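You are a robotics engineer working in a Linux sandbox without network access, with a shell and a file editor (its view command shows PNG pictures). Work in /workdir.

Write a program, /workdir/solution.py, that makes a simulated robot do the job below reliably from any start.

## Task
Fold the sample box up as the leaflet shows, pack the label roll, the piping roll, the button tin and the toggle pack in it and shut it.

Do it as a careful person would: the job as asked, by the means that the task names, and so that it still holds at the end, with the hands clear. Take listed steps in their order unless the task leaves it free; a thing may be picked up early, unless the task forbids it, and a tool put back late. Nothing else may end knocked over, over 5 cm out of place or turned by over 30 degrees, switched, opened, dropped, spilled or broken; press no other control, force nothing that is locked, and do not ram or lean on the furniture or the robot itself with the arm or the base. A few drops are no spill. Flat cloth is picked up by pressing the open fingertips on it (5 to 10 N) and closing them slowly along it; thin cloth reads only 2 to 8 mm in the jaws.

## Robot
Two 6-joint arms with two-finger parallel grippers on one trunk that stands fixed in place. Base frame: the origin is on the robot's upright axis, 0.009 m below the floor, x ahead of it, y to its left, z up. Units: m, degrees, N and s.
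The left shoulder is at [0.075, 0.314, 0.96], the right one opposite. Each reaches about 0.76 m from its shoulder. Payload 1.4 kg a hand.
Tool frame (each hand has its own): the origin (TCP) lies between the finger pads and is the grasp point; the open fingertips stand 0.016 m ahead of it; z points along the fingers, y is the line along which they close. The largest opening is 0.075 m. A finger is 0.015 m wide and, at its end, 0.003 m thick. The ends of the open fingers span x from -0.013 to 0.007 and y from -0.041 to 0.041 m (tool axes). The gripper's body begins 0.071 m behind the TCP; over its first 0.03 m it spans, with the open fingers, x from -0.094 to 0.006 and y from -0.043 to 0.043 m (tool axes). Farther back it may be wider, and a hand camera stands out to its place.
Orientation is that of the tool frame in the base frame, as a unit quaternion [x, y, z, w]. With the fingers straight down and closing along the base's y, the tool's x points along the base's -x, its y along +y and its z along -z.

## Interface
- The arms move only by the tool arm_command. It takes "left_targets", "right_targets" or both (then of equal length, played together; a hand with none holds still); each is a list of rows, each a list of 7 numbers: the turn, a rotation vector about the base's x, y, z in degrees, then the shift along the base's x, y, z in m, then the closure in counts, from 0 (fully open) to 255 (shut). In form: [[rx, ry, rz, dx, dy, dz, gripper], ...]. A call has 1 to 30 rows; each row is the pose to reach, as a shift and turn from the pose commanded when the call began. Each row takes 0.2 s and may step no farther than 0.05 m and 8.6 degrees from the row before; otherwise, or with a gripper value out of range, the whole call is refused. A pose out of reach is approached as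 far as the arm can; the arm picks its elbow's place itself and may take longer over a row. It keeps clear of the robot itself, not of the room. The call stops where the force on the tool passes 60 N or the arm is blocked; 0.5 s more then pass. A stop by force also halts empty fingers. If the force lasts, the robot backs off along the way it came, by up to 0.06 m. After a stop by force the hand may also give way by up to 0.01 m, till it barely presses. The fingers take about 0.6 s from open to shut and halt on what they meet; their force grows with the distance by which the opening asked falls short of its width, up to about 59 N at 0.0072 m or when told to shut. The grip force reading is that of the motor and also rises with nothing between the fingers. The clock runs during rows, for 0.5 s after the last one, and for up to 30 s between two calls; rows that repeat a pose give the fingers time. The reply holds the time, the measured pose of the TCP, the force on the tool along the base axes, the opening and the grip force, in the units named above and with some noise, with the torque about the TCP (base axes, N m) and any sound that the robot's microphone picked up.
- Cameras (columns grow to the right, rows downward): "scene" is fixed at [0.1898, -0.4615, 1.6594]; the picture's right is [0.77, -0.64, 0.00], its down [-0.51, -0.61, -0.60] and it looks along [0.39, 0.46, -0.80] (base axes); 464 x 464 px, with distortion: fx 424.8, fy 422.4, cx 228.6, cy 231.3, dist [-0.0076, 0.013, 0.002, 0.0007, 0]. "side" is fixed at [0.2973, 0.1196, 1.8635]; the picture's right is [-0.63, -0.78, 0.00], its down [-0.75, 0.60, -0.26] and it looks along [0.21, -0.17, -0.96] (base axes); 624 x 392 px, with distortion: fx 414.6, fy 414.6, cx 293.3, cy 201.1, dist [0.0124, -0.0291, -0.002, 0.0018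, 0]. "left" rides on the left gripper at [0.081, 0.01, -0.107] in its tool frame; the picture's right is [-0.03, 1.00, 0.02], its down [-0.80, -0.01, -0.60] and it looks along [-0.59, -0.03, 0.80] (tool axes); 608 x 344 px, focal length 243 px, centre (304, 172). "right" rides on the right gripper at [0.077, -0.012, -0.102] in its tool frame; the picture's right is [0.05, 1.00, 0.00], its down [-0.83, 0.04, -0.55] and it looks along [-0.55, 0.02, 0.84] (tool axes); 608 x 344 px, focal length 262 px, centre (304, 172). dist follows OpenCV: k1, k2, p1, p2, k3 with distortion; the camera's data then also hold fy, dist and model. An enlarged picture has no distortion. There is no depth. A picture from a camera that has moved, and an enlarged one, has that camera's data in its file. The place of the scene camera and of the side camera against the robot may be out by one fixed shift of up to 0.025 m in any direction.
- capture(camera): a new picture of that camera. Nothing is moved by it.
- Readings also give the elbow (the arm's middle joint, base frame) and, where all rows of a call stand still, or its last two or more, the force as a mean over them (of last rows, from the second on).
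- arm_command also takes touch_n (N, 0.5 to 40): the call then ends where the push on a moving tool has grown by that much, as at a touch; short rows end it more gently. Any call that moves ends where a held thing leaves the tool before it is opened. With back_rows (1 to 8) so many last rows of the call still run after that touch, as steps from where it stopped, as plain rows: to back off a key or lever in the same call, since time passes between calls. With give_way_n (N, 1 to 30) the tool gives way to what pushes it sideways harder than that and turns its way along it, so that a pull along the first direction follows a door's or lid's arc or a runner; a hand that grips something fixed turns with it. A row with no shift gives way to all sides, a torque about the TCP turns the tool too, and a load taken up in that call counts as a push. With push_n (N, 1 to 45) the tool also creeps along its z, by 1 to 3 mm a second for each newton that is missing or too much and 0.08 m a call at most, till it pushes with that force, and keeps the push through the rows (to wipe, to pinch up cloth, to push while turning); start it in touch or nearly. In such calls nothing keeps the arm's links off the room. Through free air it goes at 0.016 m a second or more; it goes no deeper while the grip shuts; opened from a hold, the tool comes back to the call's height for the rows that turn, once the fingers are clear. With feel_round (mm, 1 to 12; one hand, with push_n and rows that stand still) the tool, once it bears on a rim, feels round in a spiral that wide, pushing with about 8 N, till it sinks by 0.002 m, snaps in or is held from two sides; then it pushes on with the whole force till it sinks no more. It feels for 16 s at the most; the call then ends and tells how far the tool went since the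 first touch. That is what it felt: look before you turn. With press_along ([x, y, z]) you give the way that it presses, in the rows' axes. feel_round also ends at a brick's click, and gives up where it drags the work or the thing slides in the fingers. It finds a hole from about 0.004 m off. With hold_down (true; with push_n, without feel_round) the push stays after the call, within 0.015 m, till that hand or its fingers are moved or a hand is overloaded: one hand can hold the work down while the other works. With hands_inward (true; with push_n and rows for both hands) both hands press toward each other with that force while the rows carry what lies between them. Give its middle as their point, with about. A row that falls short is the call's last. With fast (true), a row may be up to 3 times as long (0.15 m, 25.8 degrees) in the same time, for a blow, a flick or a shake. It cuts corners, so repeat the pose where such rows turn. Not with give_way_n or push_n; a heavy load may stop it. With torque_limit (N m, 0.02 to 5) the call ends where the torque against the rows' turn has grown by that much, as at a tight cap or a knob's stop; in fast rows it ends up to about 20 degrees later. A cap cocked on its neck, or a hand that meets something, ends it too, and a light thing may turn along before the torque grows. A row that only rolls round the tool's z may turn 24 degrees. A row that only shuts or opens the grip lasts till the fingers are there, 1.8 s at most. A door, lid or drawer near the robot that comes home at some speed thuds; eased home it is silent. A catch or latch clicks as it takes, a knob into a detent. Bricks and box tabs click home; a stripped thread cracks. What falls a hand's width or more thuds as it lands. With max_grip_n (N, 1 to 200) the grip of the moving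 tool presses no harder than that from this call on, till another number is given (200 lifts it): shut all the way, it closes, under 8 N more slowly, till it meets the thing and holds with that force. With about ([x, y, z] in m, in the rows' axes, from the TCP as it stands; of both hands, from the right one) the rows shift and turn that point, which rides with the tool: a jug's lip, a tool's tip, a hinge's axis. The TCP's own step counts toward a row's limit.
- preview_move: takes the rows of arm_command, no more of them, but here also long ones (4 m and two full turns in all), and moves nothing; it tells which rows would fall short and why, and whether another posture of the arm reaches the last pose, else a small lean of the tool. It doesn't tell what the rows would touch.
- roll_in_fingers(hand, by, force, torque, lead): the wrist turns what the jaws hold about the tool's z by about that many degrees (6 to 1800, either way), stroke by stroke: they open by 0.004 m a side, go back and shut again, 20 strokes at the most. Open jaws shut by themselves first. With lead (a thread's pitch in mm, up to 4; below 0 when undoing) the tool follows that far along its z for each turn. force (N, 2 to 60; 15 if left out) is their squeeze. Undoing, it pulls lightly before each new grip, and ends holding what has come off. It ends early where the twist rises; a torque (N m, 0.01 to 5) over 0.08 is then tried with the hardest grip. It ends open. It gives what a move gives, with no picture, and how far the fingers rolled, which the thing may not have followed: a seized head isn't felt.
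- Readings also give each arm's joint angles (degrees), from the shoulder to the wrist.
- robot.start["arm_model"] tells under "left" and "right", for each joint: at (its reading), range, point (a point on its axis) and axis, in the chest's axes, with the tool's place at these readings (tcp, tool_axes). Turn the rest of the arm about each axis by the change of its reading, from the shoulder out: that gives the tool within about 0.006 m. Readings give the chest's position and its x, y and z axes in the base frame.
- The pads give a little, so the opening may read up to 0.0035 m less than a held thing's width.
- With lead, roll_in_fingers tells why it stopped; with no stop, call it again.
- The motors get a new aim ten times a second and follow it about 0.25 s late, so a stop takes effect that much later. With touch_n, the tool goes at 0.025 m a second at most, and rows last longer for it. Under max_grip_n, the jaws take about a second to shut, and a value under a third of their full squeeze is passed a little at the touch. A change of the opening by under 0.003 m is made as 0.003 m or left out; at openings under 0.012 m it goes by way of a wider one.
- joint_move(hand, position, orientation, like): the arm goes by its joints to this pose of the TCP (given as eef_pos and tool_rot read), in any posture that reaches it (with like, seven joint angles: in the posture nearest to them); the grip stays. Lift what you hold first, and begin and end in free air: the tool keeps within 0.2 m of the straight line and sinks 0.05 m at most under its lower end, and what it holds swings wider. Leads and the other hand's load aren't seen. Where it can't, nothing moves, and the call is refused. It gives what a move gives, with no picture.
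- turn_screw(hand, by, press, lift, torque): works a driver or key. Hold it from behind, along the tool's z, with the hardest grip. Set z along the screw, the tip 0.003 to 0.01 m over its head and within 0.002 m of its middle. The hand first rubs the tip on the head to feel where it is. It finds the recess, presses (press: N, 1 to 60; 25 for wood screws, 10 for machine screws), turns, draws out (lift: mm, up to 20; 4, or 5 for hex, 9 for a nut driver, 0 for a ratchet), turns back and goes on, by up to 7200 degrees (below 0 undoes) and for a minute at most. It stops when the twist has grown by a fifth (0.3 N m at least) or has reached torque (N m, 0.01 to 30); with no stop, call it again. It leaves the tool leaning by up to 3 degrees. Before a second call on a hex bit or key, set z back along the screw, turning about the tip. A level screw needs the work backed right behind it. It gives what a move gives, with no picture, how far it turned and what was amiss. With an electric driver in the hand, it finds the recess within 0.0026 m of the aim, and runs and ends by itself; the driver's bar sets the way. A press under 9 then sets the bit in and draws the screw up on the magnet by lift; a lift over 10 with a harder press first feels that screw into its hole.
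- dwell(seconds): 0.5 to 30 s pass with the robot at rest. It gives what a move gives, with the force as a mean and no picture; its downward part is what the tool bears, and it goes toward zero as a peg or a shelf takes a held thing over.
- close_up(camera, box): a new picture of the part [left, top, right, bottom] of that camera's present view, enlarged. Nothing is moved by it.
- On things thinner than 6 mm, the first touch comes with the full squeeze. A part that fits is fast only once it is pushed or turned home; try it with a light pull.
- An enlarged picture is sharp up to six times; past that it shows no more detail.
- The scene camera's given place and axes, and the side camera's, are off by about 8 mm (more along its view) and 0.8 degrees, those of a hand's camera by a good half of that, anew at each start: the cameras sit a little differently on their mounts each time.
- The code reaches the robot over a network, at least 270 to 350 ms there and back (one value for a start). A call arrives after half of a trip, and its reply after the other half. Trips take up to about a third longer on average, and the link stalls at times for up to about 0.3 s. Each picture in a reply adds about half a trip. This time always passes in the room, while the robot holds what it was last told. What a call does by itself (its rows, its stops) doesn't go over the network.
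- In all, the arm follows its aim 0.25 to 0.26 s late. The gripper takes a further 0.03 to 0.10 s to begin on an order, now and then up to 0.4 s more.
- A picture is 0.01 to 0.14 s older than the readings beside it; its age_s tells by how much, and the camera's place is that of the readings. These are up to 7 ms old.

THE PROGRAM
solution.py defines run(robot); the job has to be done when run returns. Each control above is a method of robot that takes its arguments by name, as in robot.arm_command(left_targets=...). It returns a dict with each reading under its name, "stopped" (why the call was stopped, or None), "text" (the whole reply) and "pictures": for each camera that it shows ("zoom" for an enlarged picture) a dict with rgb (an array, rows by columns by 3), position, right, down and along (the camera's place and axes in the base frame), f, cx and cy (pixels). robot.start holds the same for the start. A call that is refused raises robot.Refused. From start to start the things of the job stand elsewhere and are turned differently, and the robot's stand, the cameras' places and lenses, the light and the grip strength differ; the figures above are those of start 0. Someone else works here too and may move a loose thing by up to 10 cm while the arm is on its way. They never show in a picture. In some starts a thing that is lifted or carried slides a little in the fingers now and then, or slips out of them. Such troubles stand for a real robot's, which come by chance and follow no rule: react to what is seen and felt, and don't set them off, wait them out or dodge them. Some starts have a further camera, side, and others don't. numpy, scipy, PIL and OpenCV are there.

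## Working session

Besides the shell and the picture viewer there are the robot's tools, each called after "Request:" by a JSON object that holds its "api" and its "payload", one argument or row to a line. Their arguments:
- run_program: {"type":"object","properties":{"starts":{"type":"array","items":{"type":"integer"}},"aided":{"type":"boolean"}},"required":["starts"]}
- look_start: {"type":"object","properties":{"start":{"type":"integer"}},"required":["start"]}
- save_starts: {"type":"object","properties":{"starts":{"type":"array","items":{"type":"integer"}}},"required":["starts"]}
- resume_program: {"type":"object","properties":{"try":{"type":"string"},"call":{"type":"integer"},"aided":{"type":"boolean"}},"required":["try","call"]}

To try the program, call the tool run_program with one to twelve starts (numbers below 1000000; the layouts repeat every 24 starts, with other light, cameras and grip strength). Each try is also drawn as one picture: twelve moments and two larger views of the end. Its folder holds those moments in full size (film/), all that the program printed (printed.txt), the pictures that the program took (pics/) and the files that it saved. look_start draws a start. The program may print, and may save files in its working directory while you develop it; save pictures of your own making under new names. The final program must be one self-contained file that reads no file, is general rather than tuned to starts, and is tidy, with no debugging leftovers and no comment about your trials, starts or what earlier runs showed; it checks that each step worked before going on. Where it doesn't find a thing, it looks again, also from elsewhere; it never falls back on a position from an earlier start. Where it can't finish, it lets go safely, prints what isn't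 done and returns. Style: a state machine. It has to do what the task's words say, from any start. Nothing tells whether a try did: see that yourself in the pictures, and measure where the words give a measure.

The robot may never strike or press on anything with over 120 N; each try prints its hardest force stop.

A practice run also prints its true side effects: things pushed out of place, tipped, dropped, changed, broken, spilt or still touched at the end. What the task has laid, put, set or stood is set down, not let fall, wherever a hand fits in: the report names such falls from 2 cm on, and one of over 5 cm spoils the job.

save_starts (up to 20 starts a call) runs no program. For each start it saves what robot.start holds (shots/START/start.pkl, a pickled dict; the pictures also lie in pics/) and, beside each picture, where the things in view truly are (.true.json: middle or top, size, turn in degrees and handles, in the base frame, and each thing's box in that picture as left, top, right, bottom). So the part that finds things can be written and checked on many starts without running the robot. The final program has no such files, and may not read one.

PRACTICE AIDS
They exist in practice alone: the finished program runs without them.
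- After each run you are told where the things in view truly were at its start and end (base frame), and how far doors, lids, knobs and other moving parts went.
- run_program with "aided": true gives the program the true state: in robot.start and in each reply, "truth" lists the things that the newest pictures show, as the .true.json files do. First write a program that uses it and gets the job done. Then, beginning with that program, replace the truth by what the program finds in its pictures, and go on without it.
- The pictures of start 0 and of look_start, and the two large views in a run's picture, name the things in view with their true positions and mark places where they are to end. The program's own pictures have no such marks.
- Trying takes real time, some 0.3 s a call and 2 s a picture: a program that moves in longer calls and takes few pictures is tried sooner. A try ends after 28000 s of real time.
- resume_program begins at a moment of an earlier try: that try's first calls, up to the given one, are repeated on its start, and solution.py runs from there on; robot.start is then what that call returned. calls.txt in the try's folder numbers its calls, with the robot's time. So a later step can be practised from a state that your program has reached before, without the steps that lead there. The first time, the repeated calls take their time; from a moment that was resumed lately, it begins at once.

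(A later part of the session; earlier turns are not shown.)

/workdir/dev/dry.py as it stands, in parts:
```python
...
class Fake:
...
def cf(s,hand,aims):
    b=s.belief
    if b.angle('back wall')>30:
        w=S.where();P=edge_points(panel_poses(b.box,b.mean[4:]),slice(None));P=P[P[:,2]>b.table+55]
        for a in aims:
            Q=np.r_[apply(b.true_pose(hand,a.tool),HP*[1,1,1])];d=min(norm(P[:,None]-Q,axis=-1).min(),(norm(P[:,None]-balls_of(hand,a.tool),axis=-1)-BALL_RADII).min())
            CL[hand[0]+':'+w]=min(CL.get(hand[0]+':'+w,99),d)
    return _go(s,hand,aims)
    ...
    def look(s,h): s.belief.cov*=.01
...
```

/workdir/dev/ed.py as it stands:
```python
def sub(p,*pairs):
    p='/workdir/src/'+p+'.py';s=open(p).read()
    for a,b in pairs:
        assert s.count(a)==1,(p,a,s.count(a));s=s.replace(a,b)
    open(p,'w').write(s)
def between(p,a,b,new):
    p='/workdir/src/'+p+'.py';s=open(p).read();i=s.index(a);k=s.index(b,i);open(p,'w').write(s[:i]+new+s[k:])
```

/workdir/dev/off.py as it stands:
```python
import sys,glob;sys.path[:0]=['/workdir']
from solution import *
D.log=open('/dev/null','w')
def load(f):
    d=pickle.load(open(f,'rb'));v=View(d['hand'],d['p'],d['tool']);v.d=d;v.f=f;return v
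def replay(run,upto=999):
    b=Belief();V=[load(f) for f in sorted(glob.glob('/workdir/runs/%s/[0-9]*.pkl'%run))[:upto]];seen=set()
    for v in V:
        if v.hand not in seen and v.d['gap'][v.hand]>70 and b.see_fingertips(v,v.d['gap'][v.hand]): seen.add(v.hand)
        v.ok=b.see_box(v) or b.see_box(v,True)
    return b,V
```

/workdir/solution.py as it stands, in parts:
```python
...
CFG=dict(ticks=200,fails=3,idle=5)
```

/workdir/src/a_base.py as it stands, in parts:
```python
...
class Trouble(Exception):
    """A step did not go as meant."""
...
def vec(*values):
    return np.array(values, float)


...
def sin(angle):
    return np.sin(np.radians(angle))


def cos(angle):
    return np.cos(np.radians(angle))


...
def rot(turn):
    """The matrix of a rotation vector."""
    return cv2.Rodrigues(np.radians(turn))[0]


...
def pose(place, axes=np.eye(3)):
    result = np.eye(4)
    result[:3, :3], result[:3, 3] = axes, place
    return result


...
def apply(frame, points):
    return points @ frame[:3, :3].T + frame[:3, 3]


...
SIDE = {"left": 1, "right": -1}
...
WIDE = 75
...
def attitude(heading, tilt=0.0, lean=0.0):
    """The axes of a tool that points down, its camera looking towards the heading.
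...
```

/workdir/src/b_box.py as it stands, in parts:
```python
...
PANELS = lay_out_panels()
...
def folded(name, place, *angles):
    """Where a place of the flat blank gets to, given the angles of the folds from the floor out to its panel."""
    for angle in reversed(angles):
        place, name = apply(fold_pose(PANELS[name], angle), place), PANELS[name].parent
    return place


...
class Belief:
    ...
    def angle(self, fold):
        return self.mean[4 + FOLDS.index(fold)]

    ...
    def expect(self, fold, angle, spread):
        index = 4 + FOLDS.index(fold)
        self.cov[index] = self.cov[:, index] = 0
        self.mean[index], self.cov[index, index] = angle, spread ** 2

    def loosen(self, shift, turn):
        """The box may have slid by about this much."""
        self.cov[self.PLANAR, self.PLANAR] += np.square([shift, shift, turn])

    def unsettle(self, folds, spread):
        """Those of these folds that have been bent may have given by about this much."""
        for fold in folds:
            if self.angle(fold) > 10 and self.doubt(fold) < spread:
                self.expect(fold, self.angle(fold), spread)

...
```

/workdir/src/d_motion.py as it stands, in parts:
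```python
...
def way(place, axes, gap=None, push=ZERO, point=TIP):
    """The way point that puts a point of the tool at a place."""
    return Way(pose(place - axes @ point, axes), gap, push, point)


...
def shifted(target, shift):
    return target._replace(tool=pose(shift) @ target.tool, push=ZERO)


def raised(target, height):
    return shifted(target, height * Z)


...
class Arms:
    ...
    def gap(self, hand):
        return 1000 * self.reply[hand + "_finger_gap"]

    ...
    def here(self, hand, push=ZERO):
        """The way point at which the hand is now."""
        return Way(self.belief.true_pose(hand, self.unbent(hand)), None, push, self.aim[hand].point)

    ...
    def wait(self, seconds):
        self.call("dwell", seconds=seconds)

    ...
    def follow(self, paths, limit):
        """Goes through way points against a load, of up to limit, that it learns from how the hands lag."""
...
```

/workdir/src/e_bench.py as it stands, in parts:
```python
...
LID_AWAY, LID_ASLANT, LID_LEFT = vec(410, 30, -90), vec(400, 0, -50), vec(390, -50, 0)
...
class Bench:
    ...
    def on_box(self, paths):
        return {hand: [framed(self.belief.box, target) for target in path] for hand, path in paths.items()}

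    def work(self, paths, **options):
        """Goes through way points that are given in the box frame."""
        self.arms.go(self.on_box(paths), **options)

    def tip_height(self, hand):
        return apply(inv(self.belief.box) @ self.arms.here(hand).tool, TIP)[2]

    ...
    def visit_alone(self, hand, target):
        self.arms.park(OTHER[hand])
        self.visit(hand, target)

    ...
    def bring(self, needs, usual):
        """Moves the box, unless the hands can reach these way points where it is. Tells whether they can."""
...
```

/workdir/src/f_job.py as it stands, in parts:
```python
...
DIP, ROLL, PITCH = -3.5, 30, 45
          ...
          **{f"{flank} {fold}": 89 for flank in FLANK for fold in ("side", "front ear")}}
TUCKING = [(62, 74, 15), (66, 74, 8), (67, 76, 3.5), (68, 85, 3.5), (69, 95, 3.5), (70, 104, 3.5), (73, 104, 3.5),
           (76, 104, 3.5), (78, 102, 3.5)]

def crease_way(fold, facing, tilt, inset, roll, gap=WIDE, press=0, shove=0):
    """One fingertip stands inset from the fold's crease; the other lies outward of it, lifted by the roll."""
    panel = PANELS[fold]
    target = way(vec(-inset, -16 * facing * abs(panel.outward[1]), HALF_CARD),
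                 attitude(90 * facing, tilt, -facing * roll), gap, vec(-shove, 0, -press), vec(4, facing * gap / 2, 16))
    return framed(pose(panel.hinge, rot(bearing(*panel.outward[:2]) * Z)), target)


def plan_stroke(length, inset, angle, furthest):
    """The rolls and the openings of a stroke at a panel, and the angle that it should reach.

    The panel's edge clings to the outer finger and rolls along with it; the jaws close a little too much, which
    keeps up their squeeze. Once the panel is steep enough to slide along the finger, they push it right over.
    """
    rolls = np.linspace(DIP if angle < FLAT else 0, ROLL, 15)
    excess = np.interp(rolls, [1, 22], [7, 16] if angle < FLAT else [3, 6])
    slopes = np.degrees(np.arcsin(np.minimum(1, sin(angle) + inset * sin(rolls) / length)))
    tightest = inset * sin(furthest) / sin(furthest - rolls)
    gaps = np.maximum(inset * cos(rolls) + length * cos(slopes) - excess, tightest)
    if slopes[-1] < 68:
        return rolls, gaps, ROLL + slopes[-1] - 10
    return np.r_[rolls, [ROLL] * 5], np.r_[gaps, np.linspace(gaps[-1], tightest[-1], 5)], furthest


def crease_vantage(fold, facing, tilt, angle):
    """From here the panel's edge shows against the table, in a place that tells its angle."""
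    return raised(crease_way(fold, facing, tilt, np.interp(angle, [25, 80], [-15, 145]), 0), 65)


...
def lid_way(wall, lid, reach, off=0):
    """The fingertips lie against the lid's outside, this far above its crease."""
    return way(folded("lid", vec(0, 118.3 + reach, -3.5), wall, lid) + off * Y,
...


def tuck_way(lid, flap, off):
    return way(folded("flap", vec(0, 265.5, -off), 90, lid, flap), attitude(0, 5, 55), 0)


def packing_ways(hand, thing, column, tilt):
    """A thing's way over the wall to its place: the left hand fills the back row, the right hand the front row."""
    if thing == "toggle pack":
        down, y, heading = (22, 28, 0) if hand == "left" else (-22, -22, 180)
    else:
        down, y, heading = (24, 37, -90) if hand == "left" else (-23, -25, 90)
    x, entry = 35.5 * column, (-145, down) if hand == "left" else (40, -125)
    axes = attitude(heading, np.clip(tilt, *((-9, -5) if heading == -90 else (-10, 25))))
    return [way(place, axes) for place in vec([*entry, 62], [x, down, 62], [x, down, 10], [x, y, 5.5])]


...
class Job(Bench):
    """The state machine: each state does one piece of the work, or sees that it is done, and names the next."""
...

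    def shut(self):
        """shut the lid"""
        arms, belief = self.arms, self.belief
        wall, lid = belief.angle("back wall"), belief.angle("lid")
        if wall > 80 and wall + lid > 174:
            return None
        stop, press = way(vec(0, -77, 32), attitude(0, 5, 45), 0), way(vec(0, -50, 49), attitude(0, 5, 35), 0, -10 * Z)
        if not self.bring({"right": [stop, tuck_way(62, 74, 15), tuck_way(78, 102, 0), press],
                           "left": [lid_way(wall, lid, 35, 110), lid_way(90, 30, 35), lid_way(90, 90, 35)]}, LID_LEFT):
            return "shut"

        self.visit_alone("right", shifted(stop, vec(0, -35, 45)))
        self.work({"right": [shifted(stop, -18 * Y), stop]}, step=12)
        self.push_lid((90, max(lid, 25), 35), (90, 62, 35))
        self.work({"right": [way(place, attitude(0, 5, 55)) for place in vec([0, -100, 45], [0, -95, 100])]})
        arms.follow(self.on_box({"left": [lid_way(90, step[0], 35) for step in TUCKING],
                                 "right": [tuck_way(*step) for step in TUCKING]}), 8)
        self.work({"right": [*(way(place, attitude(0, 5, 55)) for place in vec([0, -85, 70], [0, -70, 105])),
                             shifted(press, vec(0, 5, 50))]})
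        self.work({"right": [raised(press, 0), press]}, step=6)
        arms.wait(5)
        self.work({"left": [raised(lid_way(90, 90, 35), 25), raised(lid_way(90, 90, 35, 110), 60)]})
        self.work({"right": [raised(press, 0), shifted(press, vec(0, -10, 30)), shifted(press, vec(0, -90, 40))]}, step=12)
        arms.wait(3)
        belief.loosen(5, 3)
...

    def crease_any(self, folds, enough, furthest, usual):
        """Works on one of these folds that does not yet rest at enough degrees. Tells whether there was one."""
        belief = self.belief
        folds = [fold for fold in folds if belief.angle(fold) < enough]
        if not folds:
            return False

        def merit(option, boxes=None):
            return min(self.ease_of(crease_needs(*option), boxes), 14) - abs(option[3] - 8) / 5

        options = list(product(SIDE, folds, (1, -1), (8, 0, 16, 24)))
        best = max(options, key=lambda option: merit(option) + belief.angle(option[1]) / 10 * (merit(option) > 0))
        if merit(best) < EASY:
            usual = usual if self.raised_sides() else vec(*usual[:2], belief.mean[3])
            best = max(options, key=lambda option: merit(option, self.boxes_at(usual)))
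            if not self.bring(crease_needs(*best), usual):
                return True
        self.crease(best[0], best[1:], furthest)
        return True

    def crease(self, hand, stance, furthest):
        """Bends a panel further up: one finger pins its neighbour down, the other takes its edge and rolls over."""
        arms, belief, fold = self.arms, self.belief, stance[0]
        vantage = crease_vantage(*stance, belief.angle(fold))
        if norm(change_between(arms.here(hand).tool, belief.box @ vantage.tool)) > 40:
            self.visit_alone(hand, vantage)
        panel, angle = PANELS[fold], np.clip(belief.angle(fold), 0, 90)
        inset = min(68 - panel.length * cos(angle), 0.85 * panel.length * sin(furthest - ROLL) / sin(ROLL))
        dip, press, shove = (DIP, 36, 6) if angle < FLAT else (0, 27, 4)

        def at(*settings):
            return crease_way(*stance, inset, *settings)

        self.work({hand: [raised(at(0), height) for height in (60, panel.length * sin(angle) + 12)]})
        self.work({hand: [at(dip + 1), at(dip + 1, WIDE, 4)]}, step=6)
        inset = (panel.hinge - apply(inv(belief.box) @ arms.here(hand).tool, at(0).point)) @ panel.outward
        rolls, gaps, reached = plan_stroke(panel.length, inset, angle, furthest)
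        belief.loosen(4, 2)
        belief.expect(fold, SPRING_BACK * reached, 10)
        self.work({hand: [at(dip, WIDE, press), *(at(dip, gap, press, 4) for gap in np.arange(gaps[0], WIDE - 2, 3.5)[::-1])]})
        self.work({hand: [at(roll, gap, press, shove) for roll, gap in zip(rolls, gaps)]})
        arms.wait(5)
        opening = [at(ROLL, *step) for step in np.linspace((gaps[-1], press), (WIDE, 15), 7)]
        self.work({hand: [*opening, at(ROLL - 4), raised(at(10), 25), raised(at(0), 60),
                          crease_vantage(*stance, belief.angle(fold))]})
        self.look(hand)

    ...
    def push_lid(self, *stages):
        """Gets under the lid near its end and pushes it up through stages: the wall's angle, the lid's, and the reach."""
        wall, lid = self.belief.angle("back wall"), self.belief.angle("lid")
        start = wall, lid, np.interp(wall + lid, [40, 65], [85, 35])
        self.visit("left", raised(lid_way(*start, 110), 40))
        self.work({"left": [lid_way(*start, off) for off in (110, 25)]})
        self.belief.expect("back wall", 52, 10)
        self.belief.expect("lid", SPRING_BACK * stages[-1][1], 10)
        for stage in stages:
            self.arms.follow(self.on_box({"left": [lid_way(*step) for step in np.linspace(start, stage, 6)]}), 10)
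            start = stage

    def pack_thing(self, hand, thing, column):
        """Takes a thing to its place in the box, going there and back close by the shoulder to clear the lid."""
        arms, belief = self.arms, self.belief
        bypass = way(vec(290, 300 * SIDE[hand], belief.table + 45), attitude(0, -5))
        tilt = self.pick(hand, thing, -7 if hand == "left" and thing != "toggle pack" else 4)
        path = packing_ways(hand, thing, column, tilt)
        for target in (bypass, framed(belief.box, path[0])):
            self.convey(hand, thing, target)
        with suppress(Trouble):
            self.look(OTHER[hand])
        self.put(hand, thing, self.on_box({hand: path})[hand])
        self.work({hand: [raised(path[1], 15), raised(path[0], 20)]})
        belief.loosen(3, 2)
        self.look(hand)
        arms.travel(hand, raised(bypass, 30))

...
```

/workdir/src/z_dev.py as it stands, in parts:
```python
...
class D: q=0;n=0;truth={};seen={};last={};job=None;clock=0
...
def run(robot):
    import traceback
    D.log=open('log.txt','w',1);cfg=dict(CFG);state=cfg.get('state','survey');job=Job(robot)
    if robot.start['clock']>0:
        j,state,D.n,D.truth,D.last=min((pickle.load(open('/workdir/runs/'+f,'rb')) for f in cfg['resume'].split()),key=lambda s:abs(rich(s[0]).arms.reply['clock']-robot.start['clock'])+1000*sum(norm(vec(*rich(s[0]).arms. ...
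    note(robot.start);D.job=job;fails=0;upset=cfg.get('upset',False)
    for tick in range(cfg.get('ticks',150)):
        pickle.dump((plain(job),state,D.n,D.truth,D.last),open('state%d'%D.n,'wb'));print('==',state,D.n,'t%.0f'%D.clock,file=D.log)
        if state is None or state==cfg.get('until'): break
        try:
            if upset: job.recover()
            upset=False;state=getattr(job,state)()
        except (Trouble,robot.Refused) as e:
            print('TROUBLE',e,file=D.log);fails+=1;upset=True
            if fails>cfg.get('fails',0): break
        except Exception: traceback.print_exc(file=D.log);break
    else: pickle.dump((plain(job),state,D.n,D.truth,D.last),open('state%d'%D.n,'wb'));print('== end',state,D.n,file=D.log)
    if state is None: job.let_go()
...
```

```bash
cd /workdir && python3 - <<'E'
import sys;sys.path[:0]=['dev']
from ed import *
between('f_job','TUCKING = [','\n\ndef crease_way','''LID_REACH = 85  # how far from its crease the lid is pushed shut
TUCKING = [(62, 86, 25), (64, 98, 25), (67, 106, 25), (69, 106, 25), (72, 105, 25), (75, 104, 21), (78, 102, 14),
           (80, 101, 10), (80, 101, 10)]
''')
between('f_job','def tuck_way','def packing_ways','''def tuck_way(lid, flap, reach, off=3.5):
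    """The fingertips lie against the flap's outside, this far below its crease."""
    return way(folded("flap", vec(0, 251.5 + reach, -off), 90, lid, flap), attitude(0, 5, 55), 0)


''')
between('f_job','    def shut(self)','    def crease_any','''    def shut(self):
        """shut the lid"""
        wall, lid = self.belief.angle("back wall"), self.belief.angle("lid")
        if self.is_shut():
            return None
        stop = way(vec(0, -77, 32), attitude(0, 5, 45), 0)
        needs = {"right": [stop, tuck_way(58, 70, 25, 30), tuck_way(*TUCKING[-1])],
                 "left": [lid_way(wall, lid, LID_REACH, 110), lid_way(90, 28, LID_REACH), lid_way(90, 90, LID_REACH)]}
        if self.bring(needs, LID_LEFT):
            self.visit_alone("right", shifted(stop, vec(0, -35, 45)))
            self.work({"right": [shifted(stop, -18 * Y), stop]}, step=12)
            self.push_lid((90, max(lid, 28), LID_REACH), (90, 59, LID_REACH))
            self.tuck_flap()
            self.press_lid()
        return "shut"

''')
sub('f_job',('''    def pack_thing(self''','''    def tuck_flap(self):
        """Lowers the lid while the other hand bends its flap in behind the front wall."""
        belief = self.belief
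        self.work({"left": [lid_way(90, 59, LID_REACH)._replace(push=vec(0, -0.5, -2.5))]})
        self.work({"right": [way(place, attitude(0, 5, 55)) for place in vec([0, -100, 45], [0, -95, 110])]})
        belief.loosen(4, 1)
        belief.expect("back wall", 89, 2)
        belief.expect("lid", 58, 5)
        belief.unsettle(["flap"], 5)
        self.look("right")
        self.work({"right": [tuck_way(60, belief.angle("flap"), 23, off) for off in (18, 5)]}, step=8)
        self.arms.follow(self.on_box({"left": [lid_way(90, step[0], LID_REACH) for step in TUCKING],
                                      "right": [tuck_way(*step) for step in TUCKING]}), 7)
        self.work({"right": [way(place, attitude(0, 5, 55)) for place in vec([0, -80, 68], [0, -125, 85])]}, step=8)
        belief.loosen(5, 3)
        belief.expect("back wall", 86, 10)
        belief.expect("lid", 92, 10)
        if self.tip_height("left") > 71:
            raise Trouble("the flap does not go in")

    def press_lid(self):
        """Presses the lid home, and looks whether it stays there."""
        home = lid_way(90, 91, LID_REACH)
        self.work({"left": [home._replace(push=-4 * Z), home._replace(push=-10 * Z)]}, step=4)
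        self.arms.wait(6)
        self.work({"left": [home, raised(home, 20), shifted(home, vec(0, 110, 60))]}, step=12)
        self.arms.wait(3)
        self.belief.expect("flap", 90, 5)
        for hand in SIDE:
            self.look(hand)
        if not self.is_shut():
            raise Trouble("the lid does not stay down")

    def is_shut(self):
        return self.belief.angle("back wall") > 80 and self.belief.angle("back wall") + self.belief.angle("lid") > 174

    def pack_thing(self'''),
('start = wall, lid, np.interp(wall + lid, [40, 65], [85, 35])','start = wall, lid, max(stages[0][2], np.interp(wall + lid, [40, 65], [85, 35]))'),
('''        self.work({"left": [lid_way(*start, off) for off in (110, 25)]})
        self.belief.expect("back wall", 52, 10)''','''        self.work({"left": [lid_way(*start, off) for off in (110, 25)]})
        self.belief.expect("back wall", 48, 10)'''))
sub('z_dev',('''        if state is None or state==cfg.get('until'): break
''','''        count[state]+=1
        if state is None or state==cfg.get('until') or count[state]>{'shut':6,'raise_back':8,'pack':12}.get(state,40): break
'''),('D.job=job;fails=0;','D.job=job;fails=0;count=Counter();'))
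open('src/z_exp.py','w').write('''
def exp(self):
    arms,belief=self.arms,self.belief;hand='right';fold='right wing';panel=PANELS[fold];log=D.log;D.log=open('log2.txt','w')
    for v in CFG['vs']:
        o=dict(dip=-3.5,ex=7,ex2=16,shove=6,press=36,tilt=24);o.update(v);stance=fold,1,o['tilt'];dip=o['dip'];press=o['press']
        self.visit_alone(hand,crease_vantage(*stance,0));inset=68-panel.length
        at=lambda *s:crease_way(*stance,inset,*s)
        self.work({hand:[raised(at(0),h) for h in(60,12)]});self.work({hand:[at(dip+1),at(dip+1,WIDE,4)]},step=6)
        inset=(panel.hinge-apply(inv(belief.box)@arms.here(hand).tool,at(0).point))@panel.outward
        rolls=np.r_[dip,np.arange(-1,17,2.4)];gaps=inset*cos(rolls)+np.sqrt(panel.length**2-(inset*sin(rolls))**2)-np.interp(rolls,[1,22],[o['ex'],o['ex2']])
        self.work({hand:[at(dip,WIDE,press),*(at(dip,g,press,4) for g in np.arange(gaps[0],WIDE-2,3.5)[::-1])]});out=[]
        for r,g in zip(rolls,gaps):
            self.work({hand:[at(r,g,press,o['shove'])]});T=inv(belief.box)@arms.here(hand).tool;a=D.truth[fold]['now']
            out.append('%.1f:x%.0f g%.0f/%.0f a%.0f'%(-np.degrees(np.arcsin(T[2,1]))*-1,apply(T,vec(4,-arms.gap(hand)/2*-1,16))[0],arms.gap(hand),arms.reply[hand+'_finger_force'],a))
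            if a>11 or r>6 and a<2: break
        print(v,*out,sep=' | ',file=log)
        self.work({hand:[at(r,WIDE,15),raised(at(0),25)]})
        if a>16: break
    D.log=log
Job.exp=exp
''')
E
./build "ticks=1" && python3 dev/dry.py 095_start6/state554;  ./build "resume='095_start4/state316',state='exp',ticks=1,vs=[{},dict(dip=-5),dict(dip=-2),dict(ex=10,ex2=19),dict(dip=-5,ex=10,ex2=19),dict(shove=11),dict(tilt=16),dict(ex=5.5,ex2=14)]"
```

```text
Traceback (most recent call last):
  File "/workdir/dev/dry.py", line 45, in <module>
    D.log=open('/tmp/dry%s.log'%(sys.argv[1][9:] if 'dry' in sys.argv[1] else ''),'w');dry(sys.argv[1],*sys.argv[2:3])
                                                                                       ~~~^^^^^^^^^^^^^^^^^^^^^^^^^^^^
  File "/workdir/dev/dry.py", line 36, in dry
    try: n=getattr(j,st)()
           ~~~~~~~~~~~~~^^
  File "/workdir/solution.py", line 1541, in shut
    self.press_lid()
    ~~~~~~~~~~~~~~^^
  File "/workdir/solution.py", line 1726, in press_lid
    self.work({"left": [home._replace(push=-4 * Z), home._replace(push=-10 * Z)]}, step=4)
    ~~~~~~~~~^^^^^^^^^^^^^^^^^^^^^^^^^^^^^^^^^^^^^^^^^^^^^^^^^^^^^^^^^^^^^^^^^^^^^^^^^^^^^
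  File "/workdir/solution.py", line 1048, in work
    self.arms.go(self.on_box(paths), **options)
    ~~~~~~~~~~~~^^^^^^^^^^^^^^^^^^^^^^^^^^^^^^^
  File "/workdir/solution.py", line 841, in go
    commands = [self.commands_for(hand, path[1:]) for hand, path in aims.items()]
                ~~~~~~~~~~~~~~~~~^^^^^^^^^^^^^^^^
  File "/workdir/dev/dry.py", line 26, in cf
    Q=np.r_[apply(b.true_pose(hand,a.tool),HP*[1,1,1])];d=min(norm(P[:,None]-Q,axis=-1).min(),(norm(P[:,None]-balls_of(hand,a.tool),axis=-1)-BALL_RADII).min())
                                                              ~~~~~~~~~~~~~~~~~~~~~~~~~~~~~^^
ValueError: zero-size array to reduction operation minimum which has no identity
```

Request:
{"api": "resume_program", "payload": {
  "try": "095_start4",
  "call": 316,
  "aided": true
}}

```text
start 4: the program ran to its end; ended at 1193 s after 106 calls; force stops 0; side effects: none; picture: runs/096_start4/film.png
truly, at the start (base frame, m): sample box middle [0.449, 0.05, 0.732], turned -105.0 degrees; label roll middle [0.387, -0.375, 0.741]; sample box inside top [0.451, 0.049, 0.734], turned -105.0 degrees; piping roll middle [0.368, -0.205, 0.741]; button tin middle [0.266, 0.217, 0.741], turned 17.0 degrees; toggle pack middle [0.411, 0.26, 0.741], turned 160.0 degrees; sample box right side middle [0.421, -0.057, 0.732], turned to 0.0 degrees (shut 90.0, open 0.0); sample box right front ear middle [0.326, -0.031, 0.732], turned to -0.0 degrees (shut 90.0, open 0.0); sample box inner wall middle [0.305, 0.088, 0.732], turned to 0.0 degrees (shut 90.0, open 0.0); sample box left front ear middle [0.383, 0.181, 0.732], turned to -0.0 degrees (shut 90.0, open 0.0); sample box wall top middle [0.331, 0.081, 0.732], turned to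 -0.0 degrees (shut 90.0, open 0.0); sample box front wall middle [0.357, 0.074, 0.732], turned to -0.0 degrees (shut 90.0, open 0.0); sample box right back ear middle [0.512, -0.081, 0.732], turned to 0.0 degrees (shut 90.0, open 0.0); sample box left side middle [0.477, 0.156, 0.732], turned to 0.0 degrees (shut 90.0, open 0.0); sample box right lid wing middle [0.605, -0.095, 0.732], turned to 0.0 degrees (shut 90.0, open 0.0); sample box back wall middle [0.541, 0.025, 0.732], turned to -0.0 degrees (shut 90.0, open 0.0)
truly, at the end (base frame, m): sample box middle [0.318, -0.067, 0.733], turned -57.0 degrees; label roll middle [0.387, -0.375, 0.741]; sample box inside top [0.32, -0.066, 0.734], turned -57.0 degrees; piping roll middle [0.446, -0.297, 0.741]; button tin middle [0.305, 0.388, 0.741], turned 120.0 degrees; toggle pack middle [0.406, 0.363, 0.741], turned -169.0 degrees; sample box right front ear middle [0.293, -0.153, 0.756], turned to 89.6 degrees (shut 90.0, open 0.0); sample box right side middle [0.366, -0.14, 0.756], turned to 90.2 degrees (shut 90.0, open 0.0); sample box wall top middle [0.261, -0.105, 0.78], turned to 85.1 degrees (shut 90.0, open 0.0); sample box front wall middle [0.258, -0.107, 0.756], turned to 89.4 degrees (shut 90.0, open 0.0); sample box inner wall middle [0.264, -0.103, 0.757], turned to 94.0 degrees (shut 90.0, open 0.0); sample box left lid wing middle [0.431, 0.104, 0.75], turned to 90.3 degrees (shut 90.0, open 0.0); sample box right back ear middle [0.408, -0.08, 0.756], turned to 91.0 degrees (shut 90.0, open 0.0); sample box left front ear middle [0.23, -0.057, 0.756], turned to 89.6 degrees (shut 90.0, open 0.0); sample box left back ear middle [0.343, 0.021, 0.756], turned to 87.8 degrees (shut 90.0, open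 0.0); sample box left side middle [0.271, 0.005, 0.756], turned to 89.3 degrees (shut 90.0, open 0.0)
truly, parts that move: sample box right side turns from 90 (shut) to 0 (open) degrees: 0 at the start, 0 to 135.7 on the way, 90.2 at the end; sample box right front ear turns from 90 (shut) to 0 (open) degrees: -0 at the start, -2.5 to 148.5 on the way, 89.6 at the end; sample box inner wall turns from 90 (shut) to 0 (open) degrees: 0 at the start, 0 to 109.1 on the way, 94 at the end; sample box left front ear turns from 90 (shut) to 0 (open) degrees: -0 at the start, -12.4 to 148.1 on the way, 89.6 at the end; sample box wall top turns from 90 (shut) to 0 (open) degrees: -0 at the start, -0 to 97.5 on the way, 85.1 at the end; sample box front wall turns from 90 (shut) to 0 (open) degrees: -0 at the start, -0 to 91.4 on the way, 89.4 at the end; sample box right back ear turns from 90 (shut) to 0 (open) degrees: 0 at the start, -2.5 to 155.4 on the way, 91 at the end; sample box left side turns from 90 (shut) to 0 (open) degrees: 0 at the start, 0 to 140.4 on the way, 89.3 at the end
```

```bash
cd /workdir && cut -c1-260 runs/096*/log.txt | head -14
```

```text
== exp 316 t970
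{} | 2.6:x55 g61/12 a0 | 1.1:x54 g61/11 a2 | 0.2:x53 g61/11 a4 | -3.1:x54 g59/13 a10 | -5.0:x53 g58/12 a12
{'dip': -5} | 2.7:x58 g59/13 a0 | 0.8:x56 g59/12 a3 | -0.9:x55 g59/12 a6 | -3.6:x55 g58/10 a10 | -5.6:x56 g53/0 a0
{'dip': -2} | 1.8:x54 g61/11 a2 | 1.0:x54 g61/11 a3 | -0.8:x53 g61/10 a6 | -3.2:x53 g60/13 a10 | -5.9:x54 g55/0 a0
{'ex': 10, 'ex2': 19} | 2.1:x57 g58/10 a1 | 0.4:x57 g58/10 a4 | -0.9:x56 g58/10 a6 | -3.7:x56 g57/13 a10 | -5.5:x55 g56/12 a12
{'dip': -5, 'ex': 10, 'ex2': 19} | 2.8:x59 g56/13 a0 | 0.1:x58 g56/12 a4 | -1.4:x57 g55/11 a7 | -3.9:x57 g55/10 a10 | -5.6:x58 g53/11 a12
{'shove': 11} | 2.9:x53 g60/12 a0 | 1.9:x53 g60/12 a2 | 0.4:x52 g60/11 a4 | -2.2:x51 g60/15 a9 | -4.5:x52 g54/0 a0
{'tilt': 16} | 2.4:x56 g60/12 a0 | 1.3:x55 g60/12 a2 | -0.0:x54 g60/11 a4 | -2.8:x53 g59/15 a9 | -4.9:x54 g58/13 a13
{'ex': 5.5, 'ex2': 14} | 2.5:x54 g61/9 a0 | 1.4:x54 g61/8 a2 | -0.4:x53 g61/8 a5 | -2.9:x52 g60/14 a9 | -5.2:x53 g57/0 a0
== end None 417
418 let_go:5 | 
419 let_go:5 r[ 56 190  25] g75/0 | 
420 let_go:14 r[ 56 190  25] g75/0 | 
421 let_go:16 r[ 57 165  86] g75/0 | 
```

```bash
cd /workdir && sed -i 's/P=P\[P\[:,2\]>b.table+55\]/P=np.r_[P[P[:,2]>b.table+55],[[0,0,0]]]/' dev/dry.py && cat > src/z_exp.py <<'E'

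def exp(self):
    arms,belief=self.arms,self.belief;hand='right';fold='right wing';panel=PANELS[fold];log=D.log;D.log=open('log2.txt','w')
    for v in CFG['vs']:
      try:
        o=dict(dip=-3.5,ex=7,ex2=16,shove=2,press=18,tilt=24,skew=0,tilt2=None);o.update(v);dip=o['dip'];press=o['press'];tilt=o['tilt']
        self.visit_alone(hand,crease_vantage(fold,1,24,0));inset=68*cos(o['skew'])-panel.length
        def at(*s):
            w=crease_way(fold,1,tilt,inset,*s);p=apply(w.tool,w.point)
            return w._replace(tool=pose(p,rot(o['skew']*Z))@pose(-p)@w.tool)
        self.work({hand:[raised(at(0),h) for h in(60,12)]});self.work({hand:[at(dip+1),at(dip+1,WIDE,4)]},step=6)
        inset=(panel.hinge-apply(inv(belief.box)@arms.here(hand).tool,at(0).point))@panel.outward
        rolls=np.r_[dip,np.arange(-1,17,1.6)];gaps=(inset*cos(rolls)+np.sqrt(panel.length**2-(inset*sin(rolls))**2))/cos(o['skew'])-np.interp(rolls,[1,22],[o['ex'],o['ex2']])
        self.work({hand:[at(dip,WIDE,press),*(at(dip,g,press,2) for g in np.arange(gaps[0],WIDE-2,3.5)[::-1])]});out=[]
        for r,g in zip(rolls,gaps):
            self.work({hand:[at(r,g,press,o['shove'])]});a=D.truth[fold]['now']
            out.append('%.0f/%.0f'%(a,arms.reply[hand+'_finger_force']))
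            if a>3.5 and o['tilt2'] is not None and tilt!=o['tilt2']:
                tilt=o['tilt2'];self.work({hand:[at(r,g,press,o['shove'])]},turn=3);out.append('T')
            if a>10.5 or r>4 and a<1: break
        print(v,*out,file=log)
        self.work({hand:[at(r,WIDE,15),raised(at(0),25)]})
        if a>16: break
      except Trouble as e: print(v,e,file=log)
    D.log=log
Job.exp=exp
E
./build "resume='095_start4/state316',state='exp',ticks=1,vs=[{},dict(skew=10),dict(skew=-10),dict(skew=24),dict(skew=-24),dict(tilt=45),dict(tilt=45,skew=14),dict(tilt=45,skew=-14),dict(tilt=8),dict(tilt=0),dict(tilt=-4,tilt2=18)]"
```

```text
(no output)
```

Request:
{"api": "resume_program", "payload": {
  "try": "095_start4",
  "call": 316,
  "aided": true
}}

```text
start 4: the program ran to its end; ended at 1166 s after 108 calls; force stops 0; side effects: none; picture: runs/097_start4/film.png
truly, at the start (base frame, m): sample box middle [0.449, 0.05, 0.732], turned -105.0 degrees; label roll middle [0.387, -0.375, 0.741]; sample box inside top [0.451, 0.049, 0.734], turned -105.0 degrees; piping roll middle [0.368, -0.205, 0.741]; button tin middle [0.266, 0.217, 0.741], turned 17.0 degrees; toggle pack middle [0.411, 0.26, 0.741], turned 160.0 degrees; sample box right side middle [0.421, -0.057, 0.732], turned to 0.0 degrees (shut 90.0, open 0.0); sample box right front ear middle [0.326, -0.031, 0.732], turned to -0.0 degrees (shut 90.0, open 0.0); sample box inner wall middle [0.305, 0.088, 0.732], turned to 0.0 degrees (shut 90.0, open 0.0); sample box left front ear middle [0.383, 0.181, 0.732], turned to -0.0 degrees (shut 90.0, open 0.0); sample box wall top middle [0.331, 0.081, 0.732], turned to -0.0 degrees (shut 90.0, open 0.0); sample box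 front wall middle [0.357, 0.074, 0.732], turned to -0.0 degrees (shut 90.0, open 0.0); sample box right back ear middle [0.512, -0.081, 0.732], turned to 0.0 degrees (shut 90.0, open 0.0); sample box left side middle [0.477, 0.156, 0.732], turned to 0.0 degrees (shut 90.0, open 0.0); sample box right lid wing middle [0.605, -0.095, 0.732], turned to 0.0 degrees (shut 90.0, open 0.0); sample box back wall middle [0.541, 0.025, 0.732], turned to -0.0 degrees (shut 90.0, open 0.0)
truly, at the end (base frame, m): sample box middle [0.32, -0.068, 0.733], turned -57.0 degrees; label roll middle [0.387, -0.375, 0.741]; sample box inside top [0.322, -0.067, 0.734], turned -57.0 degrees; piping roll middle [0.446, -0.297, 0.741]; button tin middle [0.305, 0.388, 0.741], turned 120.0 degrees; toggle pack middle [0.406, 0.363, 0.741], turned -169.0 degrees; sample box right side middle [0.368, -0.14, 0.756], turned to 91.6 degrees (shut 90.0, open 0.0); sample box wall top middle [0.263, -0.105, 0.78], turned to 85.1 degrees (shut 90.0, open 0.0); sample box front wall middle [0.26, -0.107, 0.756], turned to 89.4 degrees (shut 90.0, open 0.0); sample box inner wall middle [0.266, -0.103, 0.757], turned to 94.0 degrees (shut 90.0, open 0.0); sample box left lid wing middle [0.433, 0.104, 0.75], turned to 90.3 degrees (shut 90.0, open 0.0); sample box right back ear middle [0.41, -0.08, 0.755], turned to 91.0 degrees (shut 90.0, open 0.0); sample box left back ear middle [0.345, 0.021, 0.756], turned to 87.8 degrees (shut 90.0, open 0.0); sample box left side middle [0.273, 0.005, 0.756], turned to 89.4 degrees (shut 90.0, open 0.0); sample box back wall middle [0.4, -0.015, 0.733], turned to -0.0 degrees (shut 90.0, open 0.0); sample box lid middle [0.475, 0.034, 0.733], turned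 to -0.0 degrees (shut 90.0, open 0.0)
truly, parts that move: sample box right side turns from 90 (shut) to 0 (open) degrees: 0 at the start, 0 to 91.6 on the way, 91.6 at the end; sample box right front ear turns from 90 (shut) to 0 (open) degrees: -0 at the start, -0 to -0 on the way, -0 at the end; sample box inner wall turns from 90 (shut) to 0 (open) degrees: 0 at the start, 0 to 94 on the way, 94 at the end; sample box left front ear turns from 90 (shut) to 0 (open) degrees: -0 at the start, -0 to -0 on the way, -0 at the end; sample box wall top turns from 90 (shut) to 0 (open) degrees: -0 at the start, -0 to 85.1 on the way, 85.1 at the end; sample box front wall turns from 90 (shut) to 0 (open) degrees: -0 at the start, -0 to 89.4 on the way, 89.4 at the end; sample box right back ear turns from 90 (shut) to 0 (open) degrees: 0 at the start, 0 to 91.1 on the way, 91 at the end; sample box left side turns from 90 (shut) to 0 (open) degrees: 0 at the start, 0 to 89.4 on the way, 89.4 at the end
```

```bash
cd /workdir && cut -c1-160 runs/097*/log.txt | head -12
```

```text
== exp 316 t970
{} 0/7 3/7 4/6 6/9 8/8 1/0
{'skew': 10} 0/5 0/1 0/0 0/0 0/0 0/0
{'skew': -10} 0/8 2/8 4/7 7/7 9/8 0/0
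{'skew': 24} 0/2 0/0 0/0 0/0 0/0 0/0
{'skew': -24} 0/8 3/7 5/7 7/6 1/0 1/0
{'tilt': 45} 0/6 1/6 4/5 5/5 1/0 1/0
{'tilt': 45, 'skew': 14} 0/5 0/1 0/0 0/0 0/0 0/0
{'tilt': 45, 'skew': -14} 0/4 3/4 1/0 1/0 1/0 1/0
{'tilt': 8} the right hand cannot reach its work
{'tilt': 0} the right hand cannot reach its work
{'tilt': -4, 'tilt2': 18} the right hand cannot reach its work
```

```bash
cd /workdir && python3 - <<'E'
import sys;sys.path[:0]=['dev']
from ed import *
sub('f_job',('attitude(90 * facing, tilt, -facing * roll)','attitude(85 * facing, tilt, -facing * roll)'),('[7, 16] if angle','[8, 19] if angle'),('np.interp(rolls, [1, 22],','np.interp(rolls, [-1, 22],'),('(DIP, 36, 6) if angle','(DIP, 36, 11) if angle'))
E
cp src/z_exp.py dev/exp_flat.py; : > src/z_exp.py
./build "resume='095_start4/state316',ticks=60,fails=1,idle=3"; python3 dev/dry.py 095_start6/state554
```

```text
095_start6/state554 shut[390 -50   0] None t81 l:tuck_flap:3=2 r:tuck_flap:10=17 l:tuck_flap:11=5 r:tuck_flap:11=2 r:tuck_flap:13=8
```

Request:
{"api": "resume_program", "payload": {
  "try": "095_start4",
  "call": 316,
  "aided": true
}}

```text
start 4: the program ran to its end; ended at 1731 s after 276 calls; force stops 0; side effects: none; picture: runs/098_start4/film.png
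truly, at the start (base frame, m): sample box middle [0.449, 0.05, 0.732], turned -105.0 degrees; label roll middle [0.387, -0.375, 0.741]; sample box inside top [0.451, 0.049, 0.734], turned -105.0 degrees; piping roll middle [0.368, -0.205, 0.741]; button tin middle [0.266, 0.217, 0.741], turned 17.0 degrees; toggle pack middle [0.411, 0.26, 0.741], turned 160.0 degrees; sample box right side middle [0.421, -0.057, 0.732], turned to 0.0 degrees (shut 90.0, open 0.0); sample box right front ear middle [0.326, -0.031, 0.732], turned to -0.0 degrees (shut 90.0, open 0.0); sample box inner wall middle [0.305, 0.088, 0.732], turned to 0.0 degrees (shut 90.0, open 0.0); sample box left front ear middle [0.383, 0.181, 0.732], turned to -0.0 degrees (shut 90.0, open 0.0); sample box wall top middle [0.331, 0.081, 0.732], turned to -0.0 degrees (shut 90.0, open 0.0); sample box front wall middle [0.357, 0.074, 0.732], turned to -0.0 degrees (shut 90.0, open 0.0); sample box right back ear middle [0.512, -0.081, 0.732], turned to 0.0 degrees (shut 90.0, open 0.0); sample box left side middle [0.477, 0.156, 0.732], turned to 0.0 degrees (shut 90.0, open 0.0); sample box right lid wing middle [0.605, -0.095, 0.732], turned to 0.0 degrees (shut 90.0, open 0.0); sample box back wall middle [0.541, 0.025, 0.732], turned to -0.0 degrees (shut 90.0, open 0.0)
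truly, at the end (base frame, m): sample box middle [0.401, -0.044, 0.732], turned 0.0 degrees; label roll middle [0.367, -0.068, 0.744]; piping roll middle [0.438, -0.068, 0.744]; button tin middle [0.436, -0.009, 0.744], turned 4.0 degrees; toggle pack middle [0.374, 0.0, 0.744], turned 178.0 degrees; sample box wall top middle [0.401, -0.113, 0.78], turned to 85.1 degrees (shut 90.0, open 0.0); sample box front wall middle [0.401, -0.116, 0.756], turned to 89.4 degrees (shut 90.0, open 0.0); sample box inner wall middle [0.401, -0.109, 0.757], turned to 94.0 degrees (shut 90.0, open 0.0); sample box lid flap middle [0.401, -0.104, 0.755], turned to 84.7 degrees (shut 90.0, open 0.0); sample box left side middle [0.315, -0.044, 0.756], turned to 90.6 degrees (shut 90.0, open 0.0); sample box left lid wing middle [0.322, -0.039, 0.759], turned to 98.2 degrees (shut 90.0, open 0.0); sample box lid middle [0.401, -0.037, 0.777], turned to 95.0 degrees (shut 90.0, open 0.0); sample box left back ear middle [0.342, 0.024, 0.756], turned to 89.4 degrees (shut 90.0, open 0.0); sample box back wall middle [0.402, 0.028, 0.756], turned to 87.5 degrees (shut 90.0, open 0.0); sample box right lid wing middle [0.481, -0.04, 0.759], turned to 98.3 degrees (shut 90.0, open 0.0); sample box right side middle [0.488, -0.045, 0.756], turned to 90.6 degrees (shut 90.0, open 0.0)
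truly, parts that move: sample box right side turns from 90 (shut) to 0 (open) degrees: 0 at the start, 0 to 90.6 on the way, 90.6 at the end; sample box right front ear turns from 90 (shut) to 0 (open) degrees: -0 at the start, -0 to 89.6 on the way, 89.6 at the end; sample box inner wall turns from 90 (shut) to 0 (open) degrees: 0 at the start, 0 to 94 on the way, 94 at the end; sample box left front ear turns from 90 (shut) to 0 (open) degrees: -0 at the start, -0 to 89.6 on the way, 89.6 at the end; sample box wall top turns from 90 (shut) to 0 (open) degrees: -0 at the start, -0 to 85.1 on the way, 85.1 at the end; sample box front wall turns from 90 (shut) to 0 (open) degrees: -0 at the start, -0 to 89.4 on the way, 89.4 at the end; sample box right back ear turns from 90 (shut) to 0 (open) degrees: 0 at the start, 0 to 91.1 on the way, 89.4 at the end; sample box left side turns from 90 (shut) to 0 (open) degrees: 0 at the start, 0 to 90.8 on the way, 90.6 at the end
```

```bash
cd /workdir; ./sm 098
```

```text
098_start4 |wings@316 l:lw0 91 l:rw8 0 6 24 47 stop370 |flap@376 l:f8 -0 9 27 54 |raise_back@416 |pack@459 |shut@538 miss551 |None@584 t1711
```

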